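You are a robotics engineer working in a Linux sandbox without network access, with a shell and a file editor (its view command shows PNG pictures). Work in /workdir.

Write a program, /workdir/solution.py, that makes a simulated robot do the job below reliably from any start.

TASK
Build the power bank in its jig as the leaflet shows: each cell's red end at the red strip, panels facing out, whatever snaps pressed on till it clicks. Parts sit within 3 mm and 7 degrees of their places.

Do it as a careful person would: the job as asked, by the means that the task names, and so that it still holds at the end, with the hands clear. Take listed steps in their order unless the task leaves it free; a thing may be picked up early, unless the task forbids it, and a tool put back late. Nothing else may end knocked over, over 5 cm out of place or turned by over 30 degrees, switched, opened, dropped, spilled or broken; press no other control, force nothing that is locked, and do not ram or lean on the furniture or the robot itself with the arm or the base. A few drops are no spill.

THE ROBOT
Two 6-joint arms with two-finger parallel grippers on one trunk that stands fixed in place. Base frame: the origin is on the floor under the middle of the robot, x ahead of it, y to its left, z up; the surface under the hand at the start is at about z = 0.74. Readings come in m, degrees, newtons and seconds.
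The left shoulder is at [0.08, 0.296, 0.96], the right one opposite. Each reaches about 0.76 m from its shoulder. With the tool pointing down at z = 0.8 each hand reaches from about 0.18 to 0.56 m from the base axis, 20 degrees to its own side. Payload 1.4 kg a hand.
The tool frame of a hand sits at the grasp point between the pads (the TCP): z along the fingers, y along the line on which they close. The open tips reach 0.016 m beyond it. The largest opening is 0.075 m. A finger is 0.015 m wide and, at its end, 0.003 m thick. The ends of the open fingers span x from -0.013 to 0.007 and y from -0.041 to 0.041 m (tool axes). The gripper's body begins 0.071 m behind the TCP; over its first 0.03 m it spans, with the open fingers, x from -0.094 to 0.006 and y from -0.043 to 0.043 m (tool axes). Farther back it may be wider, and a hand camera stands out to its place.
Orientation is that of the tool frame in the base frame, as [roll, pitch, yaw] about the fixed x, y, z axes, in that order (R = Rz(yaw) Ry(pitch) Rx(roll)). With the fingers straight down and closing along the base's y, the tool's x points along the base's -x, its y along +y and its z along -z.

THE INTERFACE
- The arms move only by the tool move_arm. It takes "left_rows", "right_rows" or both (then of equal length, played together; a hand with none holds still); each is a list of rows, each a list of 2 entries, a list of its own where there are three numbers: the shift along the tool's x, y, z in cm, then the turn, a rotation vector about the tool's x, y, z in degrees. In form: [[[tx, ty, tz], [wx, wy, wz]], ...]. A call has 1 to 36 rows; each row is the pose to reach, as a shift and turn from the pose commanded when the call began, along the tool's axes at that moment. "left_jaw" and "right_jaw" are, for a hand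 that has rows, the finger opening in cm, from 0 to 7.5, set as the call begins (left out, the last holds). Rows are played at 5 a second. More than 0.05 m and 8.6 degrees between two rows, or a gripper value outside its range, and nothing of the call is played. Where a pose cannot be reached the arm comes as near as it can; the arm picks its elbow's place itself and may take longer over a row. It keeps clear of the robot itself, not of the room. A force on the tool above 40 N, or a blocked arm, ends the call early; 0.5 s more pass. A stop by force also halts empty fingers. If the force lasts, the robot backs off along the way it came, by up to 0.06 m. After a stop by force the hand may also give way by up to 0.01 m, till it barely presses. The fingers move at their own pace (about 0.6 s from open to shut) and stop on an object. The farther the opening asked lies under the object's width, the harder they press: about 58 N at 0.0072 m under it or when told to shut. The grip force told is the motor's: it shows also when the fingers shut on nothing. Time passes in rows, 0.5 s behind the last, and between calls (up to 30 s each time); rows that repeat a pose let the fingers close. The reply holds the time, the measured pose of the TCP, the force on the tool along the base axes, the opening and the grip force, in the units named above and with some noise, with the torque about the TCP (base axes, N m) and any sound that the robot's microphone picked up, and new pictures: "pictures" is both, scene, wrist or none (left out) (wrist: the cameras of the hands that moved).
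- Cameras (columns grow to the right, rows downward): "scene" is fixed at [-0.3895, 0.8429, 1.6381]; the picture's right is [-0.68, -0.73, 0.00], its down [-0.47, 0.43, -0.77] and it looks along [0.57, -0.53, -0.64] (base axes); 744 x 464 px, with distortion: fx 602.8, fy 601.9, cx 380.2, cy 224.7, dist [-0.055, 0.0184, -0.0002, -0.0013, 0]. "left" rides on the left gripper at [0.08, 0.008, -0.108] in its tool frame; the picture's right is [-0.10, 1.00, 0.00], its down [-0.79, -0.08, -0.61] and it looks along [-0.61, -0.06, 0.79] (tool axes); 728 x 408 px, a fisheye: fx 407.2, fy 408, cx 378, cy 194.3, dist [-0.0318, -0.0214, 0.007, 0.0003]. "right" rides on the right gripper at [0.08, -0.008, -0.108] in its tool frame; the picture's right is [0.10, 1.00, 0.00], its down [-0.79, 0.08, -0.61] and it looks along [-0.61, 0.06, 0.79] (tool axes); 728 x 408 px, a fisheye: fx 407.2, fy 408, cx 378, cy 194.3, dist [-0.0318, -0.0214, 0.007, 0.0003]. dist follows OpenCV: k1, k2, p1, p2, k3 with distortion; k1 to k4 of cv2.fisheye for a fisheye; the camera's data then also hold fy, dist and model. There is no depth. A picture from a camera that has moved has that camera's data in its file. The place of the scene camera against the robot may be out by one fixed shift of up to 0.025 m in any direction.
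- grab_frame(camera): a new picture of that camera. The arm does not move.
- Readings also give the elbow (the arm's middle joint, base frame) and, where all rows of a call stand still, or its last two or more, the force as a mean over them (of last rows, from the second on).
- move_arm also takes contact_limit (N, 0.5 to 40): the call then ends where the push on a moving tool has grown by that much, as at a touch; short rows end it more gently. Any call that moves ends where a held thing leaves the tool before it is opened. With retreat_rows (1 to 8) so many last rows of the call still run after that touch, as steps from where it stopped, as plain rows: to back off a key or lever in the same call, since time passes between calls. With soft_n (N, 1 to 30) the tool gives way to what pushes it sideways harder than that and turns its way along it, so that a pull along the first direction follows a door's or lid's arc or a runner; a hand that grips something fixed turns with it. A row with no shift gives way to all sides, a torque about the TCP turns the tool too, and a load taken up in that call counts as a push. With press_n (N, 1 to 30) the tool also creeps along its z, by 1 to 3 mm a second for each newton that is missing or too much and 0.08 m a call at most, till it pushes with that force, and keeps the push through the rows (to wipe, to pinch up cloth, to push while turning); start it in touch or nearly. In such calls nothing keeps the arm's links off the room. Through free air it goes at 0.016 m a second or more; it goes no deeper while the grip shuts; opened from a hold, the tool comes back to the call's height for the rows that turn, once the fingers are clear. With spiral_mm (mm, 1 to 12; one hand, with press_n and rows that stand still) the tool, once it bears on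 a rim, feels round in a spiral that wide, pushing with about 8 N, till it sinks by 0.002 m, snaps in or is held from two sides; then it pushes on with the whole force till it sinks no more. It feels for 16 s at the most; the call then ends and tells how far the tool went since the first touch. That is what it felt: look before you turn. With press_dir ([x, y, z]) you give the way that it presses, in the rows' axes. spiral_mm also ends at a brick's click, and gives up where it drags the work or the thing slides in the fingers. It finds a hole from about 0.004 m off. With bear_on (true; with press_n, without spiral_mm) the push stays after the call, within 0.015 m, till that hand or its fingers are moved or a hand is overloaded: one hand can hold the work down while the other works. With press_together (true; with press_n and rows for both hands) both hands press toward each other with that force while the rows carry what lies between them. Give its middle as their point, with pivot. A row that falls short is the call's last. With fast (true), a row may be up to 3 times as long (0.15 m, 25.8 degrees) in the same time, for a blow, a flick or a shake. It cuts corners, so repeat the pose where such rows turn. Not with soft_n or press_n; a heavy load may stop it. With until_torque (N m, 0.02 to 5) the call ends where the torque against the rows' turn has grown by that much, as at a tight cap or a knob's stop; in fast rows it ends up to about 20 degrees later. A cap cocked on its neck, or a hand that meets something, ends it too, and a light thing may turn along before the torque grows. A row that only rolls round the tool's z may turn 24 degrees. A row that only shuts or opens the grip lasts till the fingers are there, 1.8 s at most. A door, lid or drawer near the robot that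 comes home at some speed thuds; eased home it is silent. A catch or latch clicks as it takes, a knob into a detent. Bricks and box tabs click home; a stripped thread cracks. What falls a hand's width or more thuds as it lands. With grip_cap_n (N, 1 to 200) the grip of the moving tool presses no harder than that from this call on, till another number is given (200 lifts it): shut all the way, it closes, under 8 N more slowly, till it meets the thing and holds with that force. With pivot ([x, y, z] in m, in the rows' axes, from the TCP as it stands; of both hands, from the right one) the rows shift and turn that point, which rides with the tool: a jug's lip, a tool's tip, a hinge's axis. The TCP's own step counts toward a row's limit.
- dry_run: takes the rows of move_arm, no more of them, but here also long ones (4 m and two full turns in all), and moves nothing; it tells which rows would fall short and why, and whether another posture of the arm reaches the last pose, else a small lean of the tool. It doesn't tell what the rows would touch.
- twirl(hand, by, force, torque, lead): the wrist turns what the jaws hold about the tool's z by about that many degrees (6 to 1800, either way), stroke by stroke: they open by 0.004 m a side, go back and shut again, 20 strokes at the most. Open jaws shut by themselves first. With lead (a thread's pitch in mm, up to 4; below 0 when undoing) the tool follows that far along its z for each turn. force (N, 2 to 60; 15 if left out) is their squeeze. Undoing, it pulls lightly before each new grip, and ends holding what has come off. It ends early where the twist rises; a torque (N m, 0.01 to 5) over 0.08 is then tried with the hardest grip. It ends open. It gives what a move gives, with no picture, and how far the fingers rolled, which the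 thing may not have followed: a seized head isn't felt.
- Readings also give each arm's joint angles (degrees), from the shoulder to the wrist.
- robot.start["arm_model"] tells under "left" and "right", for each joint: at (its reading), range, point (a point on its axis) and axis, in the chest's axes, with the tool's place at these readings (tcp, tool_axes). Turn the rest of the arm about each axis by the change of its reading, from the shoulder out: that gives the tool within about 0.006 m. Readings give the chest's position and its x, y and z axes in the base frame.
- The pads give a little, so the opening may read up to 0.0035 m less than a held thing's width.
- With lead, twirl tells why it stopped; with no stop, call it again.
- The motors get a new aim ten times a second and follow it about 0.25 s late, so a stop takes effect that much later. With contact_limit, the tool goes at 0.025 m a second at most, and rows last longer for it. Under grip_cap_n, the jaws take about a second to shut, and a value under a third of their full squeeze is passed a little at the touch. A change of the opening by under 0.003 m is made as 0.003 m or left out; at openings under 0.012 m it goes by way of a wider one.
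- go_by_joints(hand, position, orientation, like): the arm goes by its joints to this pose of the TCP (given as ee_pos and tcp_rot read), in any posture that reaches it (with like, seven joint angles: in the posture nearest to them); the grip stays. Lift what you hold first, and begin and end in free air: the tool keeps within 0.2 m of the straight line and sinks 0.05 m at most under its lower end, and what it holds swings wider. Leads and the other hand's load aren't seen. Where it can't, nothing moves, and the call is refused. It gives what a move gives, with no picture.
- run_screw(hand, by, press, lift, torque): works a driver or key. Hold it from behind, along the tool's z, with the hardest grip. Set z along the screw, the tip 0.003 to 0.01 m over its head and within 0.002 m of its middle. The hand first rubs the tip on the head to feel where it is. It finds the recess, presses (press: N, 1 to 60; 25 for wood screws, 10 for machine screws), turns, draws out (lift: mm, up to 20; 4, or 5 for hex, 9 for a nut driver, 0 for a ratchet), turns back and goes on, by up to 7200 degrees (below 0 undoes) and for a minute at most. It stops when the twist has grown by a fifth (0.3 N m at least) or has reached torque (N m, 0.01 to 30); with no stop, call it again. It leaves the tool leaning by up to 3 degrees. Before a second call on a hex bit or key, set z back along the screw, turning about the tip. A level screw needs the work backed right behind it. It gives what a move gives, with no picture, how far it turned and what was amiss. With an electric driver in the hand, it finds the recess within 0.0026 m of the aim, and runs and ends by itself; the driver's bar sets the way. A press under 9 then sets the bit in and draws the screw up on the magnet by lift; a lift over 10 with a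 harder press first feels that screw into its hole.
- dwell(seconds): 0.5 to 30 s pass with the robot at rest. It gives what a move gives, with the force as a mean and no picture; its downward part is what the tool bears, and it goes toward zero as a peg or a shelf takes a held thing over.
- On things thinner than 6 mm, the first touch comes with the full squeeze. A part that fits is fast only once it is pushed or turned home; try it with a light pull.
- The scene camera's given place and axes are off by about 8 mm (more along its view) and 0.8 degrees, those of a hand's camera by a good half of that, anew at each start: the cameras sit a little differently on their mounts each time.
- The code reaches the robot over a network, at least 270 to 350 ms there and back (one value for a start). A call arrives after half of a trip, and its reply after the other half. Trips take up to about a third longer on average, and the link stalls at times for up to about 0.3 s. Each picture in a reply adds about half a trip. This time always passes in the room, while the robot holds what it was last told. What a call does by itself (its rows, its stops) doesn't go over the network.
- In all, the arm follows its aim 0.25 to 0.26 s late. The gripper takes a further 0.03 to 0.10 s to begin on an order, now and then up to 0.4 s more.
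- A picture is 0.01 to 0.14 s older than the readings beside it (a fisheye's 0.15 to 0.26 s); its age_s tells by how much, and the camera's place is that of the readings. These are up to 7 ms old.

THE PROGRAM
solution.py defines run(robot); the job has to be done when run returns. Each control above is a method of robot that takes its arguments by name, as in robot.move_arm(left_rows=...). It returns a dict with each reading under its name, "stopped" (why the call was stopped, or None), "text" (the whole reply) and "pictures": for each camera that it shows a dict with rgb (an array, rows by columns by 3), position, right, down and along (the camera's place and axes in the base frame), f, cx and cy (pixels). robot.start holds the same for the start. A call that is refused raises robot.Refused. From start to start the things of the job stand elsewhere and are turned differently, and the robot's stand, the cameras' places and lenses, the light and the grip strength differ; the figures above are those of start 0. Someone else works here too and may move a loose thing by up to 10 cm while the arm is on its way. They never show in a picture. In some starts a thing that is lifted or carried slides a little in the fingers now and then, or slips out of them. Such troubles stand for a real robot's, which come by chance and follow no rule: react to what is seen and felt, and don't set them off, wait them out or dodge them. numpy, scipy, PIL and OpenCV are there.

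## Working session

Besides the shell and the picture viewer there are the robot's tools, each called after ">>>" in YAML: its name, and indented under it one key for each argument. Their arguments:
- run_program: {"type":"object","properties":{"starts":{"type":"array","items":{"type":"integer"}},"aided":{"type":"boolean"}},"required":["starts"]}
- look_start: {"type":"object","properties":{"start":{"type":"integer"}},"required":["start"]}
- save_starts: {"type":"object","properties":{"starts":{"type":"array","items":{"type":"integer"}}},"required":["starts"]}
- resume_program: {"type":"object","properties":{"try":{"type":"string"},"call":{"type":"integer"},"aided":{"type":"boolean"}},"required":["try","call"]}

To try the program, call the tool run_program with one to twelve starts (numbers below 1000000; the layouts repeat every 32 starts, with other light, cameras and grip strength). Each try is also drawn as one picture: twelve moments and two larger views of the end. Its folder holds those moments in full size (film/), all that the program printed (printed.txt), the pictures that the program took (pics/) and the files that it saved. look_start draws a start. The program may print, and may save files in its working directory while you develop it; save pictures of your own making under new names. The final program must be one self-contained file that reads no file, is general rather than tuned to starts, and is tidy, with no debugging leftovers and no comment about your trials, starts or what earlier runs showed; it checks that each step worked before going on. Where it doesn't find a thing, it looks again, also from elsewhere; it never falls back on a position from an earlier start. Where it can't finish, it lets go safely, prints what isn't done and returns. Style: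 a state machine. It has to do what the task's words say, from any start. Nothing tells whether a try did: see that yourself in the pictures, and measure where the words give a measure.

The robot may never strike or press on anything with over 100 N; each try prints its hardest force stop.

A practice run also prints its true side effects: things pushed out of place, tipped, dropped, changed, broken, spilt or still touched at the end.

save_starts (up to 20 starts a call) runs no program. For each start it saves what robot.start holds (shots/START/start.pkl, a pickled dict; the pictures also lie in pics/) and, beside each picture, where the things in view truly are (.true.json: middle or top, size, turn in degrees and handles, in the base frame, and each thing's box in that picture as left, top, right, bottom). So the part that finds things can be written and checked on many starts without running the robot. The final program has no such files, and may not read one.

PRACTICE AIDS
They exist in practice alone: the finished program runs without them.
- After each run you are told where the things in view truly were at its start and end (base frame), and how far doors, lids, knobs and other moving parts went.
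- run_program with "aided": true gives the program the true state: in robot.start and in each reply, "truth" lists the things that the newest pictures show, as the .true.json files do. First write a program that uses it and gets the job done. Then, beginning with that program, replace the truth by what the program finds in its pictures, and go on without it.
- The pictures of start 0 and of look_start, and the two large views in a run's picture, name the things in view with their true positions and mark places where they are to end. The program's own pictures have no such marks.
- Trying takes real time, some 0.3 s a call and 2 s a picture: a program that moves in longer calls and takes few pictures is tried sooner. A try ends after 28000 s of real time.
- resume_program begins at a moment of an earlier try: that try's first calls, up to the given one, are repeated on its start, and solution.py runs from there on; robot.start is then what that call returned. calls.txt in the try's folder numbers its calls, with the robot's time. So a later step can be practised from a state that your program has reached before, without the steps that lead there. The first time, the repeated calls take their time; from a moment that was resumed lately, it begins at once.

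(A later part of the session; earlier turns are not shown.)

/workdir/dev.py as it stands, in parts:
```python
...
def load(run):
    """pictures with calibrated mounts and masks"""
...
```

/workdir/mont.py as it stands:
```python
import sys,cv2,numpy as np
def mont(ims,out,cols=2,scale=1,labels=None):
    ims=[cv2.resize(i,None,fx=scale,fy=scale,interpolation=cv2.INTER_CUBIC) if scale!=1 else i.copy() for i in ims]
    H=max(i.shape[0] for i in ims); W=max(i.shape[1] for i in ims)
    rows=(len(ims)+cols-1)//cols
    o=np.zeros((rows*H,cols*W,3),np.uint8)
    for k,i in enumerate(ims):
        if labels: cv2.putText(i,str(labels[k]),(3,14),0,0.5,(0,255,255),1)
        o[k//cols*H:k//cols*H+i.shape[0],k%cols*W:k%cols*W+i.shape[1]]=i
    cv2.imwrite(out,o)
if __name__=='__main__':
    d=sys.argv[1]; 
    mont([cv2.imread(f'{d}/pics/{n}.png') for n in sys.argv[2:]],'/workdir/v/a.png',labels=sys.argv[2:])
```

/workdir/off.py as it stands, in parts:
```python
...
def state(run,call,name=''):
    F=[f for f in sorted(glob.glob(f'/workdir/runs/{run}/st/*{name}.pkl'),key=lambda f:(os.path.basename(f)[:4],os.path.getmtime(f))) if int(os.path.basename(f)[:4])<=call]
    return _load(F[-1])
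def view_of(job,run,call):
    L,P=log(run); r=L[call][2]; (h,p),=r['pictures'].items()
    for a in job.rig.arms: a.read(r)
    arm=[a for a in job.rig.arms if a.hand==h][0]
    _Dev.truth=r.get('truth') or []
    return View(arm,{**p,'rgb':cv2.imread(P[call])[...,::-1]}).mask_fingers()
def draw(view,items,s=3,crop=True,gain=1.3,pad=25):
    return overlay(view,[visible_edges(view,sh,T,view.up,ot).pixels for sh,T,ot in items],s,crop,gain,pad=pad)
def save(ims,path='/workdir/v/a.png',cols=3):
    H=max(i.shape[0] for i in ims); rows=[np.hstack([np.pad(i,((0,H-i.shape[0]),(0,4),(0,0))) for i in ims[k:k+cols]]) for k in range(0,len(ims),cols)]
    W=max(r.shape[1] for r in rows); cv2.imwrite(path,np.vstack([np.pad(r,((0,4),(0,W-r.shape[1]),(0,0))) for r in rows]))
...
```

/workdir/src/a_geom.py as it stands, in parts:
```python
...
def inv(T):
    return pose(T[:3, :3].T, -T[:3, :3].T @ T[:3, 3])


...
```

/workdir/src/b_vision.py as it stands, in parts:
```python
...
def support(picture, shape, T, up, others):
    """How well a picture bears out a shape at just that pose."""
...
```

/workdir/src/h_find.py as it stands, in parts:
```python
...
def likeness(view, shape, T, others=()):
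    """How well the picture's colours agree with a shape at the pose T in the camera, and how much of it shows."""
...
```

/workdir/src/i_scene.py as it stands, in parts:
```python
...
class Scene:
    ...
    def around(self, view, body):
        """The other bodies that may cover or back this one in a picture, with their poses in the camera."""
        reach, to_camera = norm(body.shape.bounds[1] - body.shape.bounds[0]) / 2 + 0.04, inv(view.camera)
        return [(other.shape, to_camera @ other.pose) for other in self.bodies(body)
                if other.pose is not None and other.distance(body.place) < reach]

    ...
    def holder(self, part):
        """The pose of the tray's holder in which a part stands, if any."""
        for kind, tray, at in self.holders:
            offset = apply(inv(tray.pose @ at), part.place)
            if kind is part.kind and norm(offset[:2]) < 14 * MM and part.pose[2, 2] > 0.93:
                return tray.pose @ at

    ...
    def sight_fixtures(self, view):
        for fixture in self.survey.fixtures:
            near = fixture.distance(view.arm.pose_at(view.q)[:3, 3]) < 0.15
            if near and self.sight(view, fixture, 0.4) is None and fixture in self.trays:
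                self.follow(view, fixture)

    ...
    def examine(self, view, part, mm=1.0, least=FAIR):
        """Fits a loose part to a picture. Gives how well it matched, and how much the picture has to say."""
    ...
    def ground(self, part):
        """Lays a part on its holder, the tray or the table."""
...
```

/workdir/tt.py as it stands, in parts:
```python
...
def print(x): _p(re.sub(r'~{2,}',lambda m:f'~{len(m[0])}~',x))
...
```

```bash
cd /workdir && cat src/b_vision.py
```

```text
# ---------------------------------------------------------------- pictures and model fitting

OPPONENT = np.array([[0.33, 0.45, 0.22], [0.9, -0.9, 0.0], [0.35, 0.35, -0.7]], np.float32)
BACKDROP = np.array([175, 115, 70.0])


class Picture:
    """One fisheye picture of a hand's camera."""

    def __init__(self, data):
        self.rgb = np.ascontiguousarray(data["rgb"])
        self.focal = np.array([data["f"], data["fy"]])
        self.centre = np.array([data["cx"], data["cy"]])
        self.dist = data["dist"]
        self.height, self.width = self.rgb.shape[:2]
        self.tones = self.rgb.astype(np.float32) @ OPPONENT.T
        self.hidden = np.zeros((self.height, self.width), np.uint8)

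    def bend(self, angle):
        a2, k = angle * angle, self.dist
        return 1 + a2 * (k[0] + a2 * (k[1] + a2 * (k[2] + a2 * k[3])))

    def project(self, points):
        side = np.maximum(np.hypot(points[..., 0], points[..., 1]), 1e-12)
        angle = np.arctan2(side, points[..., 2])
        scale = angle * self.bend(np.minimum(angle, 1.3)) / side
        return points[..., :2] * scale[..., None] * self.focal + self.centre

    def rays(self, pixels):
        xy = (pixels - self.centre) / self.focal
        radius = np.maximum(np.hypot(xy[..., 0], xy[..., 1]), 1e-12)
        angle = radius
        for _ in range(6):
            angle = radius / self.bend(np.minimum(angle, 1.3))
        return np.concatenate([xy * (np.sin(angle) / radius)[..., None], np.cos(angle)[..., None]], -1)

    def shows(self, pixels, border=4):
        u, v = np.round(pixels[..., 0]).astype(int), np.round(pixels[..., 1]).astype(int)
        inside = (u >= border) & (u < self.width - border) & (v >= border) & (v < self.height - border)
        return inside & (self.hidden[v.clip(0, self.height - 1), u.clip(0, self.width - 1)] == 0)

    def sample(self, image, pixels):
        pixels = pixels.astype(np.float32)
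        return cv2.remap(image, pixels[..., 0], pixels[..., 1], cv2.INTER_LINEAR, borderMode=cv2.BORDER_REPLICATE)


class Shape:
    """A rigid thing made of coloured boxes (x0, x1, y0, y1, z0, z1, colour) and
    cylinders (axis, centre, radius, half length, colour), in millimetres."""

    def __init__(self, boxes=(), cylinders=(), step=2.0):
        self.recipe = list(boxes), list(cylinders)
        limits = np.array([b[:6] for b in boxes], float).reshape(-1, 3, 2) * MM
        self.low, self.high = limits.min(2), limits.max(2)
        self.colours = np.array([b[6] for b in boxes], float).reshape(-1, 3)
        self.cylinders = [(a, np.array(c) * MM, r * MM, h * MM, np.array(col, float)) for a, c, r, h, col in cylinders]
        self.step = step * MM
        points, tangents = [], []
        for low, high in zip(self.low, self.high):
            for a in range(3):
                along = self.stations(low[a], high[a])
                b, c = (a + 1) % 3, (a + 2) % 3
                for vb in {low[b], high[b]} if high[b] - low[b] > 0.1 * MM else {high[b]}:
                    for vc in {low[c], high[c]} if high[c] - low[c] > 0.1 * MM else {high[c]}:
                        p = np.zeros((len(along), 3))
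                        p[:, a], p[:, b], p[:, c] = along, vb, vc
                        points.append(p)
                        tangents.append(np.tile(np.eye(3)[a], (len(along), 1)))
        for a, centre, radius, half, _ in self.cylinders:
            u, v, w = np.roll(np.eye(3), -a - 1, 0)
            phi = np.linspace(0, 2 * np.pi, max(12, int(2 * np.pi * radius / self.step)), endpoint=False)[:, None]
            for end in (-half, half) if half > 0.1 * MM else (half,):
                points.append(centre + end * w + radius * (np.cos(phi) * u + np.sin(phi) * v))
                tangents.append(np.cos(phi) * v - np.sin(phi) * u)
        self.points, self.tangents = np.vstack(points), np.vstack(tangents)
        self.bounds = np.array([self.points.min(0), self.points.max(0)])
        self.corners = np.array(np.meshgrid(*self.bounds.T)).reshape(3, -1).T

    def joined(self, other, place=0 * X):
        """This shape together with another one at that place."""
        offset, (boxes, cylinders) = place / MM, other.recipe
        return Shape(self.recipe[0] + [(*box[:6] + np.repeat(offset, 2), box[6]) for box in boxes],
                     self.recipe[1] + [(a, centre + offset, *rest) for a, centre, *rest in cylinders])

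    def stations(self, start, end):
        if end - start < 1.8 * MM:
            return np.zeros(0)
        count = max(1, int(round((end - start) / self.step)))
        return start + (np.arange(count) + 0.5) * (end - start) / count

    def edges(self, eye):
        """Points and tangents of all edges, with the outlines of the cylinders as seen from the eye."""
        points, tangents = [self.points], [self.tangents]
        for a, centre, radius, half, _ in self.cylinders:
            w = np.eye(3)[a]
            out = (eye - centre) * (1 - w)
            along = self.stations(-half, half)[:, None]
            if norm(out) > radius:
                c = radius / norm(out)
                for side in (-1, 1):
                    rim = c * unit(out) + side * np.sqrt(1 - c * c) * np.cross(w, unit(out))
                    points.append(centre + radius * rim + along * w)
                    tangents.append(np.tile(w, (len(along), 1)))
        return np.vstack(points), np.vstack(tangents)

    def distance(self, points):
        """A lower bound on each point's distance from the shape; negative inside it."""
        gap = np.full(points.shape[:-1], np.inf)
        for low, high in zip(self.low, self.high):
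            gap = np.minimum(gap, np.maximum(low - points, points - high).max(-1))
        for a, centre, radius, half, _ in self.cylinders:
            offset = points - centre
            gap = np.minimum(gap, np.maximum(np.linalg.norm(np.delete(offset, a, -1), axis=-1) - radius,
                                             np.abs(offset[..., a]) - half))
        return gap

    def cast(self, eye, rays):
        """Distance, colour and surface normal where each ray first meets the shape."""
        count = len(rays)
        depth, colour, normal = np.full(count, np.inf), np.zeros((count, 3)), np.zeros((count, 3))
        slope = 1 / np.where(np.abs(rays) < 1e-9, 1e-9, rays)
        t0, t1 = (self.bounds[0] - MM - eye) * slope, (self.bounds[1] + MM - eye) * slope
        near = np.flatnonzero(np.minimum(t0, t1).max(1) <= np.maximum(t0, t1).min(1))
        if len(self.low) and len(near):
            s = slope[near].astype(np.float32)
            lo, hi = (self.low - eye).astype(np.float32), (self.high - eye).astype(np.float32)
            enter, leave = np.float32(0), np.float32(np.inf)
            for a in range(3):
                t0, t1 = s[:, a, None] * lo[:, a], s[:, a, None] * hi[:, a]
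                enter, leave = np.maximum(enter, np.minimum(t0, t1)), np.minimum(leave, np.maximum(t0, t1))
            enter[(enter > leave) | (enter <= 0)] = np.inf
            box = enter.argmin(1)
            depth[near], colour[near] = enter[np.arange(len(near)), box], self.colours[box]
            face = np.minimum(s * lo[box], s * hi[box]).argmax(1)
            normal[near, face] = -np.sign(rays[near, face])
        for a, centre, radius, half, paint in self.cylinders if len(near) else ():
            w = np.eye(3)[a]
            o, d = (eye - centre) * (1 - w), rays[near] * (1 - w)
            qa, qb = np.maximum((d * d).sum(1), 1e-12), d @ o
            disc = qb * qb - qa * (o @ o - radius * radius)
            root = np.sqrt(np.maximum(disc, 0))
            side_in, side_out = (-qb - root) / qa, (-qb + root) / qa
            t0, t1 = (centre[a] - half - eye[a]) * slope[near, a], (centre[a] + half - eye[a]) * slope[near, a]
            t = np.maximum(side_in, np.minimum(t0, t1))
            hit = (disc > 0) & (t <= np.minimum(side_out, np.maximum(t0, t1))) & (t > 0) & (t < depth[near])
            facing = np.where((t > side_in)[:, None], -np.sign(slope[near, a, None]) * w, (o + t[:, None] * d) / radius)
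            depth[near[hit]], colour[near[hit]], normal[near[hit]] = t[hit], paint, facing[hit]
        return depth, colour, normal


def render(bodies, rays, up):
    """Distance, expected colour and body number along rays; bodies are (shape, pose in the camera)."""
    depth, colour, owner = np.full(len(rays), np.inf), np.tile(BACKDROP, (len(rays), 1)), np.full(len(rays), -1)
    for number, (shape, T) in enumerate(bodies):
        t, paint, normal = shape.cast(inv(T)[:3, 3], rays @ T[:3, :3])
        hit = t < depth
        light = 0.6 + 0.4 * np.maximum(normal[hit] @ (up @ T[:3, :3]), -0.3)
        depth[hit], colour[hit], owner[hit] = t[hit], paint[hit] * light[:, None], number
    return depth, colour, owner


class Edges:
    """Model edges in a picture: where they should be, and how they move with the model's pose."""

    def __init__(self, picture, T, points, tangents):
        seen = apply(T, points)
        self.points, self.seen, self.pixels = points, seen, picture.project(seen)
        step = 1e-5
        grad = np.stack([picture.project(seen + step * T[:3, a]) - self.pixels for a in range(3)], -1) / step
        self.along = unit(np.einsum("nij,nj->ni", grad, tangents))
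        self.across = self.along[:, ::-1] * [-1, 1]
        gain = np.einsum("ni,nij->nj", self.across, grad)
        self.jacobian = np.hstack([gain, np.cross(points, gain)])
        self.contrast = np.zeros((len(points), 3))

    def keep(self, chosen):
        for name, value in vars(self).items():
            setattr(self, name, value[chosen])
        return self

    def search(self, picture, reach):
        """Offsets (pixels) and merits of the three best colour steps across each edge."""
        offsets = np.arange(-reach - 2, reach + 2.1, 0.5)
        line = self.pixels[:, None] + offsets[:, None] * self.across[:, None]
        profile = sum(picture.sample(picture.tones, line + s * self.along[:, None]) for s in (-1.4, 0, 1.4)) / 3
        slope = (profile[:, 3:-1] - profile[:, 1:-3]) / 2 + (profile[:, 4:] - profile[:, :-4]) / 4
        response = np.einsum("nkc,nc->nk", slope, unit(self.contrast))
        before, here, after = response[:, :-2], response[:, 1:-1], response[:, 2:]
        agreement = here / np.maximum(np.linalg.norm(slope[:, 1:-1], axis=2), 1e-6)
        faint = 2.0 + 0.07 * np.linalg.norm(self.contrast, axis=1)[:, None]
        merit = here * here / (here * here + faint * faint) * agreement * agreement
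        merit *= (here > before) & (here >= after) & (here > 1.5) & picture.shows(line[:, 3:-3], 2)
        best = np.argsort(-merit, 1)[:, :3]
        fine = 0.25 * (after - before) / np.maximum(2 * here - before - after, 1e-6)
        return np.take_along_axis(offsets[3:-3] + fine.clip(-0.5, 0.5), best, 1), np.take_along_axis(merit, best, 1)


def visible_edges(picture, shape, T, up, others=(), limit=900):
    """The edges of a shape at the pose T (in the camera) that the picture should show."""
    points, tangents = shape.edges(inv(T)[:3, 3])
    seen = apply(T, points)
    chosen = picture.shows(picture.project(seen)) & (np.abs((unit(seen) * (tangents @ T[:3, :3].T)).sum(1)) < 0.95)
    points, tangents, seen = points[chosen], tangents[chosen], seen[chosen]
    bodies = [(shape, T)] + list(others)
    clear = render(bodies, unit(seen), up)[0] > np.linalg.norm(seen, axis=1) - 0.4 * MM
    edges = Edges(picture, T, points[clear], tangents[clear])
    sides = [render(bodies, picture.rays(edges.pixels + s * edges.across), up) for s in (-1.6, -0.3, 0.3, 1.6)]
    edges.contrast = (sides[2][1] - sides[1][1]) @ OPPONENT.T
    wide = (sides[3][1] - sides[0][1]) @ OPPONENT.T
    strength = np.linalg.norm(edges.contrast, axis=1)
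    lone = np.linalg.norm(wide - edges.contrast, axis=1) < 0.6 * strength
    own = (sides[1][2] == 0) | (sides[2][2] == 0)
    good = np.flatnonzero((strength > 14) & lone & own)
    return edges.keep(good[np.linspace(0, len(good) - 1, min(limit, len(good))).astype(int)])


def align(jacobian, offsets, merits, information, pull, start, widths):
    """The small motion that best lays the edges on the steps found, held by a Gaussian prior."""
    motion = start
    for width in widths:
        miss = offsets - (jacobian @ motion)[:, None]
        likeness = merits * np.exp(-0.5 * (miss / width) ** 2)
        share = likeness / (likeness.sum(1, keepdims=True) + 0.08)
        noise = max(1.0, 1.5 * width) ** 2
        hessian = information + (jacobian.T * (share.sum(1) / noise)) @ jacobian
        motion = np.linalg.solve(hessian, information @ pull + jacobian.T @ (share * offsets).sum(1) / noise)
    miss = offsets - (jacobian @ motion)[:, None]
    match = (merits * np.exp(-0.5 * (miss / 0.9) ** 2)).max(1)
    return motion, hessian, match


class Fit:
    """A fitted pose in the camera, its covariance in its own frame, and how well the picture bears it out."""

    def __init__(self, T, cov, score=0.0, count=0, cost=0.0):
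        self.T, self.cov, self.score, self.count, self.cost = T, cov, score, count, cost

    @property
    def merit(self):
        return self.score * self.count / (self.count + 12) - 0.004 * self.cost


def fit_edges(picture, edges_at, prior, cov, rivals=3):
    """Finds the pose near the prior at which the edges given by edges_at(pose) match the picture."""
    information = np.linalg.inv(cov)
    edges = edges_at(prior)
    if len(edges.points) < 8:
        return Fit(prior, cov)
    blur = np.sqrt(np.einsum("ni,ij,nj->n", edges.jacobian, cov, edges.jacobian))
    reach = int(np.clip(3 * np.percentile(blur, 80) + 3, 5, 45))
    offsets, merits = edges.search(picture, reach)
    few = np.linspace(0, len(offsets) - 1, min(len(offsets), 200)).astype(int)
    width = max(1.5, reach / 10)
    grid = np.arange(-reach - 1, reach + 2)
    table = (merits[few, :, None] * np.exp(-0.5 * ((offsets[few, :, None] - grid) / width) ** 2)).max(1)
    draws = np.random.default_rng(0).normal(size=(3000, 6)) * np.linspace(0, 1.5, 3000)[:, None] ** 0.3
    motions = draws @ np.linalg.cholesky(cov).T
    moved = motions @ edges.jacobian[few].T
    votes = table[np.arange(len(few)), np.round(moved + reach + 1).astype(int).clip(0, len(grid) - 1)].mean(1)
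    votes -= 0.002 * (draws * draws).sum(1)
    options = []
    for _ in range(8):
        top = votes.argmax()
        motion, _, match = align(edges.jacobian[few], offsets[few], merits[few], information, np.zeros(6),
                                 motions[top], (1.5 * width, width, width, 1.3, 1.0))
        options.append((match.mean() - 0.002 * motion @ information @ motion, motion))
        votes[np.abs(moved - moved[top]).mean(1) < 1.2 * width] = -np.inf
    fits, tried = [], []
    options.sort(key=lambda option: -option[0])
    for vote, motion in options:
        fresh = all(np.abs(edges.jacobian @ (motion - other)).mean() > 1.2 for other in tried)
        if fresh and len(tried) < rivals and vote > options[0][0] - 0.12:
            tried.append(motion)
            fits.append(refine_edges(picture, edges_at, prior, cov, prior @ from_twist(motion)))
    return max(fits, key=lambda f: f.merit)


def refine_edges(picture, edges_at, prior, cov, T):
    information = np.linalg.inv(cov)
    fit = Fit(prior, cov)
    for reach, widths in ((6, (2.5, 1.8, 1.3, 1.0)), (4, (1.3, 1.0, 0.8, 0.8)), (4, (1.0, 0.8, 0.8))):
        edges = edges_at(T)
        if len(edges.points) < 8:
            return Fit(prior, cov)
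        offsets, merits = edges.search(picture, reach)
        motion, hessian, match = align(edges.jacobian, offsets, merits, information, to_twist(inv(T) @ prior),
                                       np.zeros(6), widths)
        T = T @ from_twist(motion)
        away = to_twist(inv(prior) @ T)
        weight = np.minimum(np.linalg.norm(edges.contrast, axis=1), 70)
        fit = Fit(T, np.linalg.inv(hessian), match @ weight / weight.sum(), len(match), away @ information @ away)
        if reach == 4 and np.abs(edges.jacobian @ motion).mean() < 0.25:
            break
    return fit


def fit_shape(picture, shape, prior, cov, up, others=(), rivals=3):
    """Fits a shape to a picture; the other bodies, given as they lie about the prior, move along with it."""
    def edges_at(T):
        return visible_edges(picture, shape, T, up, [(other, T @ inv(prior) @ at) for other, at in others])

    return fit_edges(picture, edges_at, prior, cov, rivals)


def support(picture, shape, T, up, others):
    """How well a picture bears out a shape at just that pose."""
    edges = visible_edges(picture, shape, T, up, others)
    if not len(edges.points):
        return 0.0
    offsets, merits = edges.search(picture, 4)
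    return (merits * np.exp(-0.5 * (offsets / 1.2) ** 2)).max(1).sum() / (len(offsets) + 20)


def along_ray(T, mm):
    """Covariance of a pose T in the camera that is in doubt only in its distance."""
    ray = np.r_[unit(T[:3, 3]) @ T[:3, :3], np.zeros(3)]
    return np.outer(ray, ray) * (mm * MM) ** 2
```

```bash
cd /workdir && cat > t.py <<'E'
from off import *
run='038_start135'
job,st=state(run,376,'inspect')[:2] if isinstance(state(run,376,'inspect'),tuple) else (state(run,376,'inspect'),None)
part=job.part; sc=job.scene
view=view_of(job,run,379)
print(true(part), V(part.place*1e3), V(np.sqrt(np.diag(part.cov))*U))
sc.sight_fixtures(view)
T0=inv(view.camera)@part.pose
print('after sight',V(part.place*1e3), 'holder',V(sc.holder(part)[:3,3]*1e3))
Th=inv(view.camera)@sc.holder(part)
m=sc.examine(view,part,2); print(m,V(part.place*1e3))
T1=inv(view.camera)@part.pose
sc.ground(part); T2=inv(view.camera)@part.pose; print(V(part.place*1e3))
ims=[draw(view,[(part.shape,T,[])],s=3) for T in (T0,Th,T1,T2)]
save(ims,cols=4)
for T in T0,Th,T1,T2: print(support(view,part.shape,T,view.up,sc.around(view,part)),likeness(view,part.shape,T,sc.around(view,part)))
E
python3 t.py; cat src/h_find.py | head -120
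```

```text
true 456 -129 760 y-84 t0 (est 453.4 -129.1 759.2) 453.4 -129.1 759.2 1.9 2.1 3.2 1.2 1.0 1.0
after sight 453.2 -129.3 759.2 holder 453.3 -128.3 760.5
(np.float64(0.41372335875523497), np.float64(0.5418181818181819)) 452.2 -129.2 761.7
453.2 -129.3 760.6
0.23602865072071785 (np.float64(0.7986577181208053), np.float64(0.5418181818181819))
0.0442049721332506 (np.float64(0.6290672451193059), np.float64(0.5628815628815629))
0.23251450194018536 (np.float64(0.7751937984496124), np.float64(0.5251017639077341))
0.24557677419126042 (np.float64(0.7857142857142857), np.float64(0.5586034912718204))


# ---------------------------------------------------------------- finding things by their colour

HUES = ["other", "green", "blue", "red", "yellow", "orange", "pale", "black"]
HUE_OF = {GREEN: "green", DARK_GREEN: "green", BLUE: "blue", GLOW: "blue", DIGIT: "blue", RED: "red",
          BORE: "red", YELLOW: "yellow", ORANGE: "orange", WHITE: "pale", GREY: "pale", FLOOR: "pale", METAL: "pale",
          LAMP_RIM: "pale", BLACK: "black", SCREEN: "black"}
WORK_AREA = np.array([(0.13, -0.68), (1.2, 0.76)])


def chroma(rgb):
    logs = np.log(rgb.astype(np.float32) + 4)
    return np.stack([logs[..., 0] - logs[..., 1], logs[..., 1] - logs[..., 2], logs.mean(-1)], -1)


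def wood_colour(views):
    """The table's colour as this camera shows it: the white balance for all its pictures."""
    values = np.vstack([chroma(view.rgb[::4, ::4])[view.hidden[::4, ::4] == 0] for view in views])
    return np.median(values[(abs(values[:, 0] - 0.33) < 0.22) & (abs(values[:, 1] - 0.52) < 0.28)], 0)


def hue_map(view):
    if view.hues is None:
        u, v, light = np.moveaxis(chroma(cv2.GaussianBlur(view.rgb, (0, 0), 0.7)) - view.arm.wood, -1, 0)
        tests = [(u < -0.55) & (v > -0.17), (u < -0.35) & (v < -0.6) & (light > -1.3), u > 0.62, (v > 0.55) & (u < 0.08),
                 (v > 0.35) & (u > 0.22), (u < -0.09) & (v < -0.16) & (light > -0.9), (light < -0.9) & (u < 0.08) & (v < 0.05)]
        view.hues = np.select(tests, range(1, len(HUES))).astype(np.uint8)
    return view.hues


def hues_of(colours):
    hues = np.zeros(len(colours), np.uint8)
    for colour, hue in HUE_OF.items():
        hues[(colours == colour).all(1)] = HUES.index(hue)
    return hues


def hues_at(view, pixels):
    u, v = np.round(pixels[..., 0]).astype(int), np.round(pixels[..., 1]).astype(int)
    return hue_map(view)[v.clip(0, view.height - 1), u.clip(0, view.width - 1)]


def on_level(view, pixels, height):
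    camera = view.camera
    rays = view.rays(pixels.astype(float)) @ camera[:3, :3].T
    return camera[:3, 3] + rays * ((height - camera[2, 3]) / np.minimum(rays[:, 2], -0.05))[:, None]


def widened(view, mask, T, margin):
    """A mask, grown by a margin at the distance of the pose T in the camera."""
    return cv2.dilate(mask, np.ones((2 * int(margin * view.focal[0] / norm(T[:3, 3]) + 3) + 1,) * 2, np.uint8)) > 0


def hull_mask(view, shape, T, margin):
    """The pixels within a margin of the outline of a shape at the pose T in the camera."""
    mask = np.zeros_like(view.hidden)
    seen = apply(T, shape.points)
    pixels = view.project(seen[seen[:, 2] > 0.02])
    if len(pixels):
        cv2.fillConvexPoly(mask, cv2.convexHull(np.round(pixels).astype(np.int32)), 1)
    return widened(view, mask, T, margin)


def hue_mask(view, shape, T, hue, margin):
    """The pixels within a margin of where a shape at the pose T in the camera shows a hue."""
    mask = np.zeros_like(view.hidden)
    pixels = 3 * np.argwhere(hull_mask(view, shape, T, 0)[::3, ::3])[:, ::-1]
    if len(pixels):
        u, v = pixels[painted(view, shape, T, pixels)[0] == HUES.index(hue)].T
        mask[v, u] = 1
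    return widened(view, mask, T, margin)


def stains(view, hue, taken, height, least, most=1.0):
    """Table points of each patch of that hue that is not taken and whose area lies between the limits."""
    mask = (hue_map(view) == HUES.index(hue)) & (view.hidden == 0) & ~taken
    _, labels, stats, _ = cv2.connectedComponentsWithStats(cv2.dilate(mask.astype(np.uint8), np.ones((5, 5), np.uint8)))
    for label in np.flatnonzero(stats[1:, cv2.CC_STAT_AREA] > 70) + 1:
        points = on_level(view, np.argwhere(mask & (labels == label))[:, ::-1], height)
        middle = np.median(points, 0)
        range_ = norm(middle - view.camera[:3, 3])
        inside = (middle[:2] > WORK_AREA[0]).all() and (middle[:2] < WORK_AREA[1]).all()
        if inside and range_ < 0.7 and least < len(points) * (range_ / view.focal[0]) ** 2 < most:
            yield points


def stencil(shape, rest):
    """Points on the top of a resting shape with their hues, and points round it."""
    corners = apply(rest, shape.points)
    low, high = corners.min(0), corners.max(0)
    draws = np.random.default_rng(0).uniform(low, high, (300, 3))
    eye, turned = 10 * Z, inv(rest)
    rays = unit(draws * [1, 1, 0] - eye)
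    depth, colour, _ = shape.cast(apply(turned, eye), rays @ rest[:3, :3])
    hues = hues_of(colour)
    chosen = np.flatnonzero(np.isfinite(depth) & (hues > 0))[:60]
    tops = eye + rays[chosen] * (depth[chosen, None] + min(3 * MM, (high - low).min() / 2))
    around = unit(np.random.default_rng(1).normal(size=(30, 2)))
    around = around / np.abs(around).max(1, keepdims=True) * (high[:2] + 7 * MM)
    return tops, hues[chosen], np.c_[around, np.zeros(30)]


def best_placing(view, shape, hue, rest, height, points, taken):
    """The place and turn in which a resting shape best covers a patch of colour."""
    tops, hues, around = stencil(shape, rest)
    probes = np.vstack([tops, around])
    rng, to_camera = np.random.default_rng(0), inv(view.camera)
    main = np.linalg.eigh(np.cov(points[:, :2].T))[1][:, 1]
    yaws = np.r_[rng.uniform(0, 2 * np.pi, 600), np.arctan2(main[1], main[0]) + rng.integers(0, 4, 300) * np.pi / 2]
    anchors = tops[rng.integers(0, len(tops), len(yaws))]
    turned = (anchors[:, 0] + 1j * anchors[:, 1]) * np.exp(1j * yaws)
    placings = np.c_[points[rng.integers(0, len(points), len(yaws)), :2] - np.c_[turned.real, turned.imag], yaws]
    for step in (6, 4, 2.5, 1.5, 1):
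        flat = (probes[:, 0] + 1j * probes[:, 1]) * np.exp(1j * placings[:, 2:]) + placings[:, :1] + 1j * placings[:, 1:2]
        pixels = view.project(apply(to_camera, np.stack(np.broadcast_arrays(flat.real, flat.imag, probes[:, 2] + height), -1)))
        found, shown = hues_at(view, pixels), view.shows(pixels)
        u, v = np.round(pixels).astype(int).transpose(2, 0, 1)
        shown &= ~taken[v.clip(0, view.height - 1), u.clip(0, view.width - 1)]
        n = len(tops)
```

View /workdir/v/a.png

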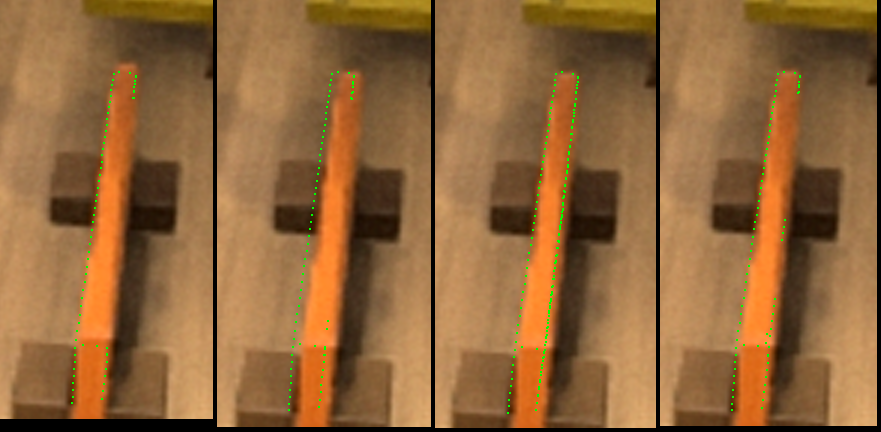

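```bash
cd /workdir && python3 - <<'E'
import pickle
L=pickle.load(open('/workdir/runs/038_start149/log.pkl','rb'))
last=None
for n,(c,k,r) in enumerate(L,1):
    if n<355 or n>670: continue
    T={t['name']:(t['centre'],t.get('yaw'),t.get('tilt')) for t in (r.get('truth') or []) if any(w in t['name'] for w in('board','port panel','display','housing'))}
    if T!=last: print(n,T)
    last=T
E
sed -n '/^\[44[1-9]\]/,/^\[464\]/p' runs/038_start149/trace.txt | cut -c1-170; python3 show.py s=0.9 cols=3 038_start149:381,412,455,461,464,500
```

```text
355 {'orange port panel': ([0.455, -0.197, 0.76], -95.0, 0), 'green circuit board': ([0.524, 0.01, 0.761], -90.0, 12), 'charge display': ([0.571, -0.092, 0.747], 61.0, 0), 'kit board': ([0.503, -0.272, 0.748], -95.0, 0)}
356 {'orange port panel': ([0.455, -0.197, 0.76], -95.0, 0), 'green circuit board': ([0.524, 0.01, 0.761], -90.0, 12), 'charge display': ([0.571, -0.092, 0.747], 61.0, 0)}
369 {'orange port panel': ([0.455, -0.197, 0.76], -95.0, 0), 'green circuit board': ([0.525, 0.009, 0.804], -90.0, 12), 'charge display': ([0.571, -0.092, 0.747], 61.0, 0)}
371 {'orange port panel': ([0.455, -0.197, 0.76], -95.0, 0), 'green circuit board': ([0.524, 0.009, 0.782], -90.0, 1), 'charge display': ([0.571, -0.092, 0.747], 61.0, 0)}
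373 {'orange port panel': ([0.455, -0.197, 0.76], -95.0, 0), 'green circuit board': ([0.522, 0.01, 0.77], -90.0, 0), 'charge display': ([0.571, -0.092, 0.747], 61.0, 0)}
375 {'orange port panel': ([0.455, -0.197, 0.76], -95.0, 0), 'green circuit board': ([0.522, 0.008, 0.763], -89.0, 0), 'charge display': ([0.571, -0.092, 0.747], 61.0, 0)}
376 {'orange port panel': ([0.455, -0.197, 0.76], -95.0, 0), 'green circuit board': ([0.52, 0.01, 0.758], -90.0, 0), 'charge display': ([0.571, -0.092, 0.747], 61.0, 0)}
377 {'orange port panel': ([0.455, -0.197, 0.76], -95.0, 0), 'green circuit board': ([0.521, 0.01, 0.758], -90.0, 0), 'charge display': ([0.571, -0.092, 0.747], 61.0, 0)}
398 {'orange port panel': ([0.455, -0.197, 0.76], -95.0, 0), 'green circuit board': ([0.521, 0.01, 0.758], -90.0, 0), 'charge display': ([0.57, -0.092, 0.787], 61.0, 1)}
400 {'orange port panel': ([0.455, -0.197, 0.76], -95.0, 0), 'green circuit board': ([0.521, 0.01, 0.758], -90.0, 0), 'charge display': ([0.524, 0.016, 0.783], 90.0, 0)}
402 {'orange port panel': ([0.455, -0.197, 0.76], -95.0, 0), 'green circuit board': ([0.521, 0.01, 0.758], -90.0, 0), 'charge display': ([0.52, 0.017, 0.77], 90.0, 1)}
403 {'orange port panel': ([0.455, -0.197, 0.76], -95.0, 0), 'green circuit board': ([0.521, 0.01, 0.758], -90.0, 0), 'charge display': ([0.522, 0.018, 0.773], 90.0, 1)}
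406 {'orange port panel': ([0.455, -0.197, 0.76], -95.0, 0), 'green circuit board': ([0.522, 0.01, 0.758], -90.0, 0), 'charge display': ([0.522, 0.02, 0.765], 90.0, 1)}
407 {'orange port panel': ([0.455, -0.197, 0.76], -95.0, 0), 'green circuit board': ([0.522, 0.01, 0.758], -90.0, 0), 'charge display': ([0.522, 0.02, 0.766], 90.0, 1)}
408 {'orange port panel': ([0.455, -0.197, 0.76], -95.0, 0), 'green circuit board': ([0.521, 0.01, 0.758], -90.0, 0), 'charge display': ([0.521, 0.02, 0.765], 90.0, 1)}
409 {'orange port panel': ([0.455, -0.197, 0.76], -95.0, 0), 'green circuit board': ([0.521, 0.01, 0.758], -90.0, 0), 'charge display': ([0.521, 0.019, 0.764], 90.0, 1)}
410 {'orange port panel': ([0.455, -0.197, 0.76], -95.0, 0), 'green circuit board': ([0.52, 0.01, 0.759], -90.0, 1), 'charge display': ([0.52, 0.019, 0.765], 90.0, 1)}
411 {'orange port panel': ([0.455, -0.197, 0.76], -95.0, 0), 'green circuit board': ([0.52, 0.01, 0.758], -90.0, 0), 'charge display': ([0.52, 0.019, 0.764], 90.0, 0)}
423 {'orange port panel': ([0.455, -0.198, 0.76], -95.0, 0), 'green circuit board': ([0.52, 0.01, 0.758], -90.0, 0), 'charge display': ([0.52, 0.019, 0.764], 90.0, 0)}
424 {'orange port panel': ([0.454, -0.197, 0.76], -95.0, 0), 'green circuit board': ([0.52, 0.01, 0.758], -90.0, 0), 'charge display': ([0.52, 0.019, 0.764], 90.0, 0)}
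447 {'orange port panel': ([0.453, -0.198, 0.761], -94.0, 0), 'green circuit board': ([0.52, 0.01, 0.758], -90.0, 0), 'charge display': ([0.52, 0.019, 0.764], 90.0, 0)}
448 {'orange port panel': ([0.451, -0.198, 0.802], -94.0, 1), 'green circuit board': ([0.52, 0.01, 0.758], -90.0, 0), 'charge display': ([0.52, 0.019, 0.764], 90.0, 0)}
449 {'orange port panel': ([0.451, -0.198, 0.803], -94.0, 1), 'green circuit board': ([0.52, 0.01, 0.758], -90.0, 0), 'charge display': ([0.52, 0.019, 0.764], 90.0, 0)}
450 {'orange port panel': ([0.524, -0.012, 0.789], -90.0, 0), 'green circuit board': ([0.52, 0.01, 0.758], -90.0, 0), 'charge display': ([0.52, 0.019, 0.764], 90.0, 0)}
452 {'orange port panel': ([0.522, -0.014, 0.779], -90.0, 0), 'green circuit board': ([0.52, 0.01, 0.758], -90.0, 0), 'charge display': ([0.52, 0.019, 0.764], 90.0, 0)}
454 {'orange port panel': ([0.523, -0.013, 0.772], -90.0, 0), 'green circuit board': ([0.52, 0.01, 0.758], -90.0, 0), 'charge display': ([0.52, 0.019, 0.764], 90.0, 0)}
455 {'orange port panel': ([0.521, -0.015, 0.766], -90.0, 1), 'green circuit board': ([0.52, 0.01, 0.758], -90.0, 0), 'charge display': ([0.52, 0.019, 0.764], 90.0, 0)}
456 {'orange port panel': ([0.521, -0.015, 0.764], -90.0, 1), 'green circuit board': ([0.52, 0.01, 0.758], -90.0, 0), 'charge display': ([0.52, 0.019, 0.764], 90.0, 0)}
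457 {'orange port panel': ([0.521, -0.015, 0.761], -90.0, 0), 'green circuit board': ([0.52, 0.006, 0.761], -90.0, 11), 'charge display': ([0.52, 0.014, 0.769], 90.0, 11)}
501 {'orange port panel': ([0.521, -0.015, 0.761], -90.0, 0), 'green circuit board': ([0.521, 0.006, 0.761], -90.0, 11), 'charge display': ([0.521, 0.013, 0.769], 90.0, 11)}
527 {'orange port panel': ([0.521, -0.015, 0.761], -90.0, 0), 'green circuit board': ([0.521, 0.006, 0.761], -90.0, 11), 'charge display': ([0.521, 0.013, 0.769], 90.0, 11), 'kit board': ([0.501, -0.272, 0.748], -95.0, 0)}
537 {'orange port panel': ([0.521, -0.015, 0.761], -90.0, 0), 'green circuit board': ([0.521, 0.006, 0.761], -90.0, 11), 'charge display': ([0.521, 0.013, 0.769], 90.0, 11), 'cell board': ([0.57, 0.406, 0.747], -91.0, 0)}
538 {'orange port panel': ([0.521, -0.015, 0.761], -90.0, 0), 'green circuit board': ([0.521, 0.006, 0.761], -90.0, 11), 'charge display': ([0.521, 0.013, 0.769], 90.0, 11)}
549 {'orange port panel': ([0.522, -0.013, 0.761], -90.0, 0), 'green circuit board': ([0.521, 0.007, 0.76], -90.0, 12), 'charge display': ([0.521, 0.014, 0.768], 90.0, 12)}
589 {'orange port panel': ([0.522, -0.013, 0.761], -90.0, 0), 'green circuit board': ([0.521, 0.007, 0.76], -90.0, 12), 'charge display': ([0.521, 0.014, 0.768], 90.0, 12), 'cell board': ([0.57, 0.406, 0.747], -91.0, 0)}
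591 {'orange port panel': ([0.522, -0.013, 0.761], -90.0, 0), 'green circuit board': ([0.521, 0.007, 0.76], -90.0, 12), 'charge display': ([0.521, 0.014, 0.768], 90.0, 12)}
596 {'orange port panel': ([0.522, -0.013, 0.761], -90.0, 0), 'green circuit board': ([0.521, 0.007, 0.76], -90.0, 12), 'charge display': ([0.521, 0.014, 0.768], 90.0, 12), 'cell board': ([0.57, 0.406, 0.747], -91.0, 0)}
597 {'orange port panel': ([0.521, -0.013, 0.761], -90.0, 1), 'green circuit board': ([0.521, 0.006, 0.76], -90.0, 11), 'charge display': ([0.521, 0.014, 0.768], 90.0, 11), 'cell board': ([0.57, 0.406, 0.747], -91.0, 0)}
598 {'orange port panel': ([0.521, -0.013, 0.761], -90.0, 2), 'green circuit board': ([0.521, 0.006, 0.76], -90.0, 11), 'charge display': ([0.521, 0.014, 0.768], 90.0, 11), 'cell board': ([0.57, 0.406, 0.747], -91.0, 0)}
599 {'orange port panel': ([0.521, -0.013, 0.761], -90.0, 1), 'green circuit board': ([0.521, 0.006, 0.76], -90.0, 11), 'charge display': ([0.521, 0.014, 0.768], 90.0, 11), 'cell board': ([0.57, 0.406, 0.747], -91.0, 0)}
600 {'orange port panel': ([0.521, -0.013, 0.761], -90.0, 1), 'green circuit board': ([0.52, 0.006, 0.76], -90.0, 11), 'charge display': ([0.52, 0.014, 0.768], 90.0, 11), 'cell board': ([0.57, 0.406, 0.747], -91.0, 0)}
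601 {'orange port panel': ([0.522, -0.014, 0.762], -90.0, 1), 'green circuit board': ([0.522, 0.006, 0.76], -90.0, 11), 'charge display': ([0.522, 0.013, 0.768], 90.0, 10), 'cell board': ([0.57, 0.406, 0.747], -91.0, 0)}
602 {'orange port panel': ([0.522, -0.014, 0.762], -90.0, 0), 'green circuit board': ([0.522, 0.006, 0.76], -90.0, 10), 'charge display': ([0.522, 0.013, 0.768], 90.0, 10), 'cell board': ([0.57, 0.406, 0.747], -91.0, 0)}
603 {'orange port panel': ([0.522, -0.013, 0.761], -90.0, 1), 'green circuit board': ([0.522, 0.006, 0.76], -90.0, 12), 'charge display': ([0.522, 0.014, 0.768], 90.0, 12), 'cell board': ([0.57, 0.406, 0.747], -91.0, 0)}
611 {'orange port panel': ([0.522, -0.013, 0.761], -90.0, 1), 'green circuit board': ([0.522, 0.006, 0.76], -90.0, 11), 'charge display': ([0.522, 0.014, 0.768], 90.0, 11), 'cell board': ([0.57, 0.406, 0.747], -91.0, 0)}
615 {'orange port panel': ([0.522, -0.013, 0.761], -90.0, 0), 'green circuit board': ([0.522, 0.006, 0.761], -90.0, 11), 'charge display': ([0.522, 0.014, 0.768], 90.0, 11), 'cell board': ([0.57, 0.406, 0.747], -91.0, 0)}
621 {'orange port panel': ([0.522, -0.013, 0.761], -90.0, 0), 'green circuit board': ([0.522, 0.006, 0.76], -90.0, 11), 'charge display': ([0.522, 0.014, 0.768], 90.0, 11), 'cell board': ([0.57, 0.406, 0.747], -91.0, 0)}
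622 {'orange port panel': ([0.522, -0.013, 0.761], -90.0, 1), 'green circuit board': ([0.522, 0.006, 0.76], -90.0, 11), 'charge display': ([0.522, 0.014, 0.768], 90.0, 11), 'cell board': ([0.57, 0.406, 0.747], -91.0, 0)}
623 {'orange port panel': ([0.522, -0.013, 0.762], -90.0, 1), 'green circuit board': ([0.522, 0.006, 0.76], -90.0, 11), 'charge display': ([0.522, 0.014, 0.768], 90.0, 11), 'cell board': ([0.57, 0.406, 0.747], -91.0, 0)}
624 {'orange port panel': ([0.523, -0.013, 0.761], -90.0, 1), 'green circuit board': ([0.523, 0.006, 0.76], -90.0, 12), 'charge display': ([0.523, 0.014, 0.768], 90.0, 12), 'cell board': ([0.57, 0.406, 0.747], -91.0, 0)}
637 {'orange port panel': ([0.522, -0.013, 0.761], -90.0, 1), 'green circuit board': ([0.522, 0.006, 0.76], -90.0, 12), 'charge display': ([0.522, 0.014, 0.768], 90.0, 12), 'cell board': ([0.57, 0.406, 0.747], -91.0, 0)}
638 {'orange port panel': ([0.522, -0.012, 0.762], -90.0, 6), 'green circuit board': ([0.522, 0.008, 0.761], -90.0, 11), 'charge display': ([0.522, 0.015, 0.769], 90.0, 11), 'cell board': ([0.57, 0.406, 0.747], -91.0, 0)}
643 {'orange port panel': ([0.522, -0.012, 0.762], -90.0, 6), 'green circuit board': ([0.522, 0.008, 0.761], -90.0, 11), 'charge display': ([0.522, 0.015, 0.769], 90.0, 11)}
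648 {'orange port panel': ([0.522, -0.012, 0.762], -90.0, 6), 'green circuit board': ([0.522, 0.008, 0.761], -90.0, 11), 'charge display': ([0.522, 0.015, 0.769], 90.0, 11), 'cell board': ([0.57, 0.406, 0.747], -91.0, 0)}
649 {'orange port panel': ([0.522, -0.012, 0.762], -90.0, 3), 'green circuit board': ([0.522, 0.007, 0.761], -90.0, 11), 'charge display': ([0.522, 0.015, 0.768], 90.0, 11), 'cell board': ([0.57, 0.406, 0.747], -91.0, 0)}
650 {'orange port panel': ([0.523, -0.013, 0.761], -90.0, 0), 'green circuit board': ([0.522, 0.007, 0.761], -90.0, 11), 'charge display': ([0.522, 0.015, 0.768], 90.0, 11), 'cell board': ([0.57, 0.406, 0.747], -91.0, 0)}
651 {'orange port panel': ([0.523, -0.013, 0.761], -90.0, 1), 'green circuit board': ([0.522, 0.006, 0.761], -90.0, 7), 'charge display': ([0.522, 0.014, 0.769], 90.0, 7), 'cell board': ([0.57, 0.406, 0.747], -91.0, 0)}
652 {'orange port panel': ([0.523, -0.013, 0.762], -90.0, 1), 'green circuit board': ([0.522, 0.006, 0.762], -90.0, 4), 'charge display': ([0.522, 0.014, 0.769], 90.0, 3), 'cell board': ([0.57, 0.406, 0.747], -91.0, 0)}
653 {'orange port panel': ([0.523, -0.013, 0.762], -90.0, 1), 'green circuit board': ([0.522, 0.006, 0.762], -90.0, 3), 'charge display': ([0.522, 0.014, 0.769], 90.0, 3), 'cell board': ([0.57, 0.406, 0.747], -91.0, 0)}
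654 {'orange port panel': ([0.523, -0.013, 0.761], -90.0, 1), 'green circuit board': ([0.522, 0.006, 0.761], -90.0, 10), 'charge display': ([0.522, 0.014, 0.768], 90.0, 10), 'cell board': ([0.57, 0.406, 0.747], -91.0, 0)}
656 {'orange port panel': ([0.519, -0.008, 0.768], -83.0, 14), 'green circuit board': ([0.52, 0.012, 0.762], -88.0, 8), 'charge display': ([0.52, 0.02, 0.769], 91.0, 8), 'cell board': ([0.57, 0.406, 0.747], -91.0, 0)}
657 {'orange port panel': ([0.519, -0.008, 0.768], -83.0, 14), 'green circuit board': ([0.52, 0.012, 0.762], -88.0, 7), 'charge display': ([0.52, 0.021, 0.769], 91.0, 7)}
658 {'orange port panel': ([0.519, -0.008, 0.767], -83.0, 13), 'green circuit board': ([0.52, 0.012, 0.762], -89.0, 7), 'charge display': ([0.52, 0.021, 0.769], 91.0, 7)}
659 {'orange port panel': ([0.519, -0.008, 0.768], -83.0, 15), 'green circuit board': ([0.52, 0.013, 0.763], -89.0, 4), 'charge display': ([0.52, 0.021, 0.769], 91.0, 4)}
660 {'orange port panel': ([0.519, -0.008, 0.768], -83.0, 16), 'green circuit board': ([0.52, 0.013, 0.763], -89.0, 4), 'charge display': ([0.52, 0.021, 0.769], 91.0, 4)}
661 {'orange port panel': ([0.519, -0.008, 0.768], -83.0, 16), 'green circuit board': ([0.52, 0.013, 0.762], -89.0, 4), 'charge display': ([0.52, 0.021, 0.769], 91.0, 4)}
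662 {'orange port panel': ([0.521, -0.009, 0.764], -82.0, 5), 'green circuit board': ([0.521, 0.012, 0.761], -86.0, 7), 'charge display': ([0.519, 0.021, 0.767], 94.0, 7)}
[441]     fit tray 0.50 n835 d -0.0 0.1 1.0 0.0 -0.0 0.1
[441]   reexamine 0.56 0.68 d 0.7 -2.4 4.3 -1.1 -0.6 0.3 
[441] inspect port_panel right c1.2 final r0 p21 at 0 -11 19 open 17.6 true 454 -197 760 y-95 t0 (est 452.1 -196.5 760.8) 0s
[444]   settle -0.2 -1.0 -0.5 bias -0.5 -0.8 -2.3
[446]   settle -0.3 0.6 -0.2 bias -1.3 -0.1 -2.8
[447]   grip 0.0 -> 3.0 F 55.2
[449]     fit part 0.51 n38 d -0.0 2.2 1.2 0.3 0.1 0.1
[449]    gauge d -0.0 2.2 1.2 0.3 0.1 0.1 true 451 -198 803 y-94 t1 (est 449.6 -197.4 802.8)
[451]     fit part 0.51 n34 d 0.0 1.8 1.0 0.2 0.0 0.0
[451]    gauge d 0.0 -0.0 -0.0 0.0 -0.0 0.0 
[451]     fit housing 0.50 n900 d 0.5 -1.4 0.5 -0.1 -0.0 -0.0
[451]   measure True -1.4 1.9 27.3 0.3 0.3 0.1 true 524 -12 789 y-90 t0 (est 520.7 -12.0 789.2)
[452]   settle 0.4 -0.3 -1.2 bias 0.2 -0.2 -0.8
[453]     fit part 0.39 n32 d 0.0 1.5 0.7 0.3 0.0 0.0
[453]     fit part 0.51 n32 d 0.1 2.1 4.3 2.2 -0.2 -0.1
[453]    gauge d 0.0 -0.0 -0.0 0.0 -0.0 -0.0 
[453]     fit housing 0.50 n900 d 0.6 -1.1 0.4 -0.1 0.1 0.0
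[453]   measure True 0.2 -0.8 17.6 0.1 0.0 0.0 true 522 -14 779 y-90 t0 (est 518.2 -13.9 779.2)
[454]   hop 0.0 0.0 -> -0.7 0.4 9.8 0.1 ends 9.6 9.9 F [-5.9, -4.8, 2.5]
[455]   rub -0.7 0.4 0.0 0.0 -> 0.7 -1.7 3.2 -0.0 ends 3.5 2.9 F [-3.4, -2.6, 0.9]
[455]   rubbed True
[457]   grip 7.8 -> 7.8 F 0.2
[460]     fit housing 0.50 n900 d 1.8 -0.4 0.6 -0.1 -0.0 -0.1
[460]   in_seat 0.48 0.61 d 0.5 -3.1 0.3 3.2 0.4 -0.3 true 521 -15 761 y-90 t0 (est 516.4 -15.2 762.4)
[462]     fit housing 0.50 n900 d 0.9 0.1 0.1 0.1 0.2 -0.0
[462]     fit tray 0.58 n295 d 1.0 -1.4 -0.3 -0.0 -0.0 -0.1
[462]     fit housing 0.50 n900 d 0.9 0.2 0.2 0.1 0.2 -0.0
[462]   in_seat 0.55 0.76 d 0.3 0.6 -1.0 1.0 -0.3 -0.4 true 521 -15 761 y-90 t0 (est 520.8 -14.5 760.3)
[462] END check port_panel done t=962
[462] PLAN bar right c4.1 DETOUR r0 p0 at 0 0 15 open 26.0 t=962 4s
[464]     fit tray 0.46 n461 d 1.5 -0.7 0.1 0.6 0.1 -0.1
```

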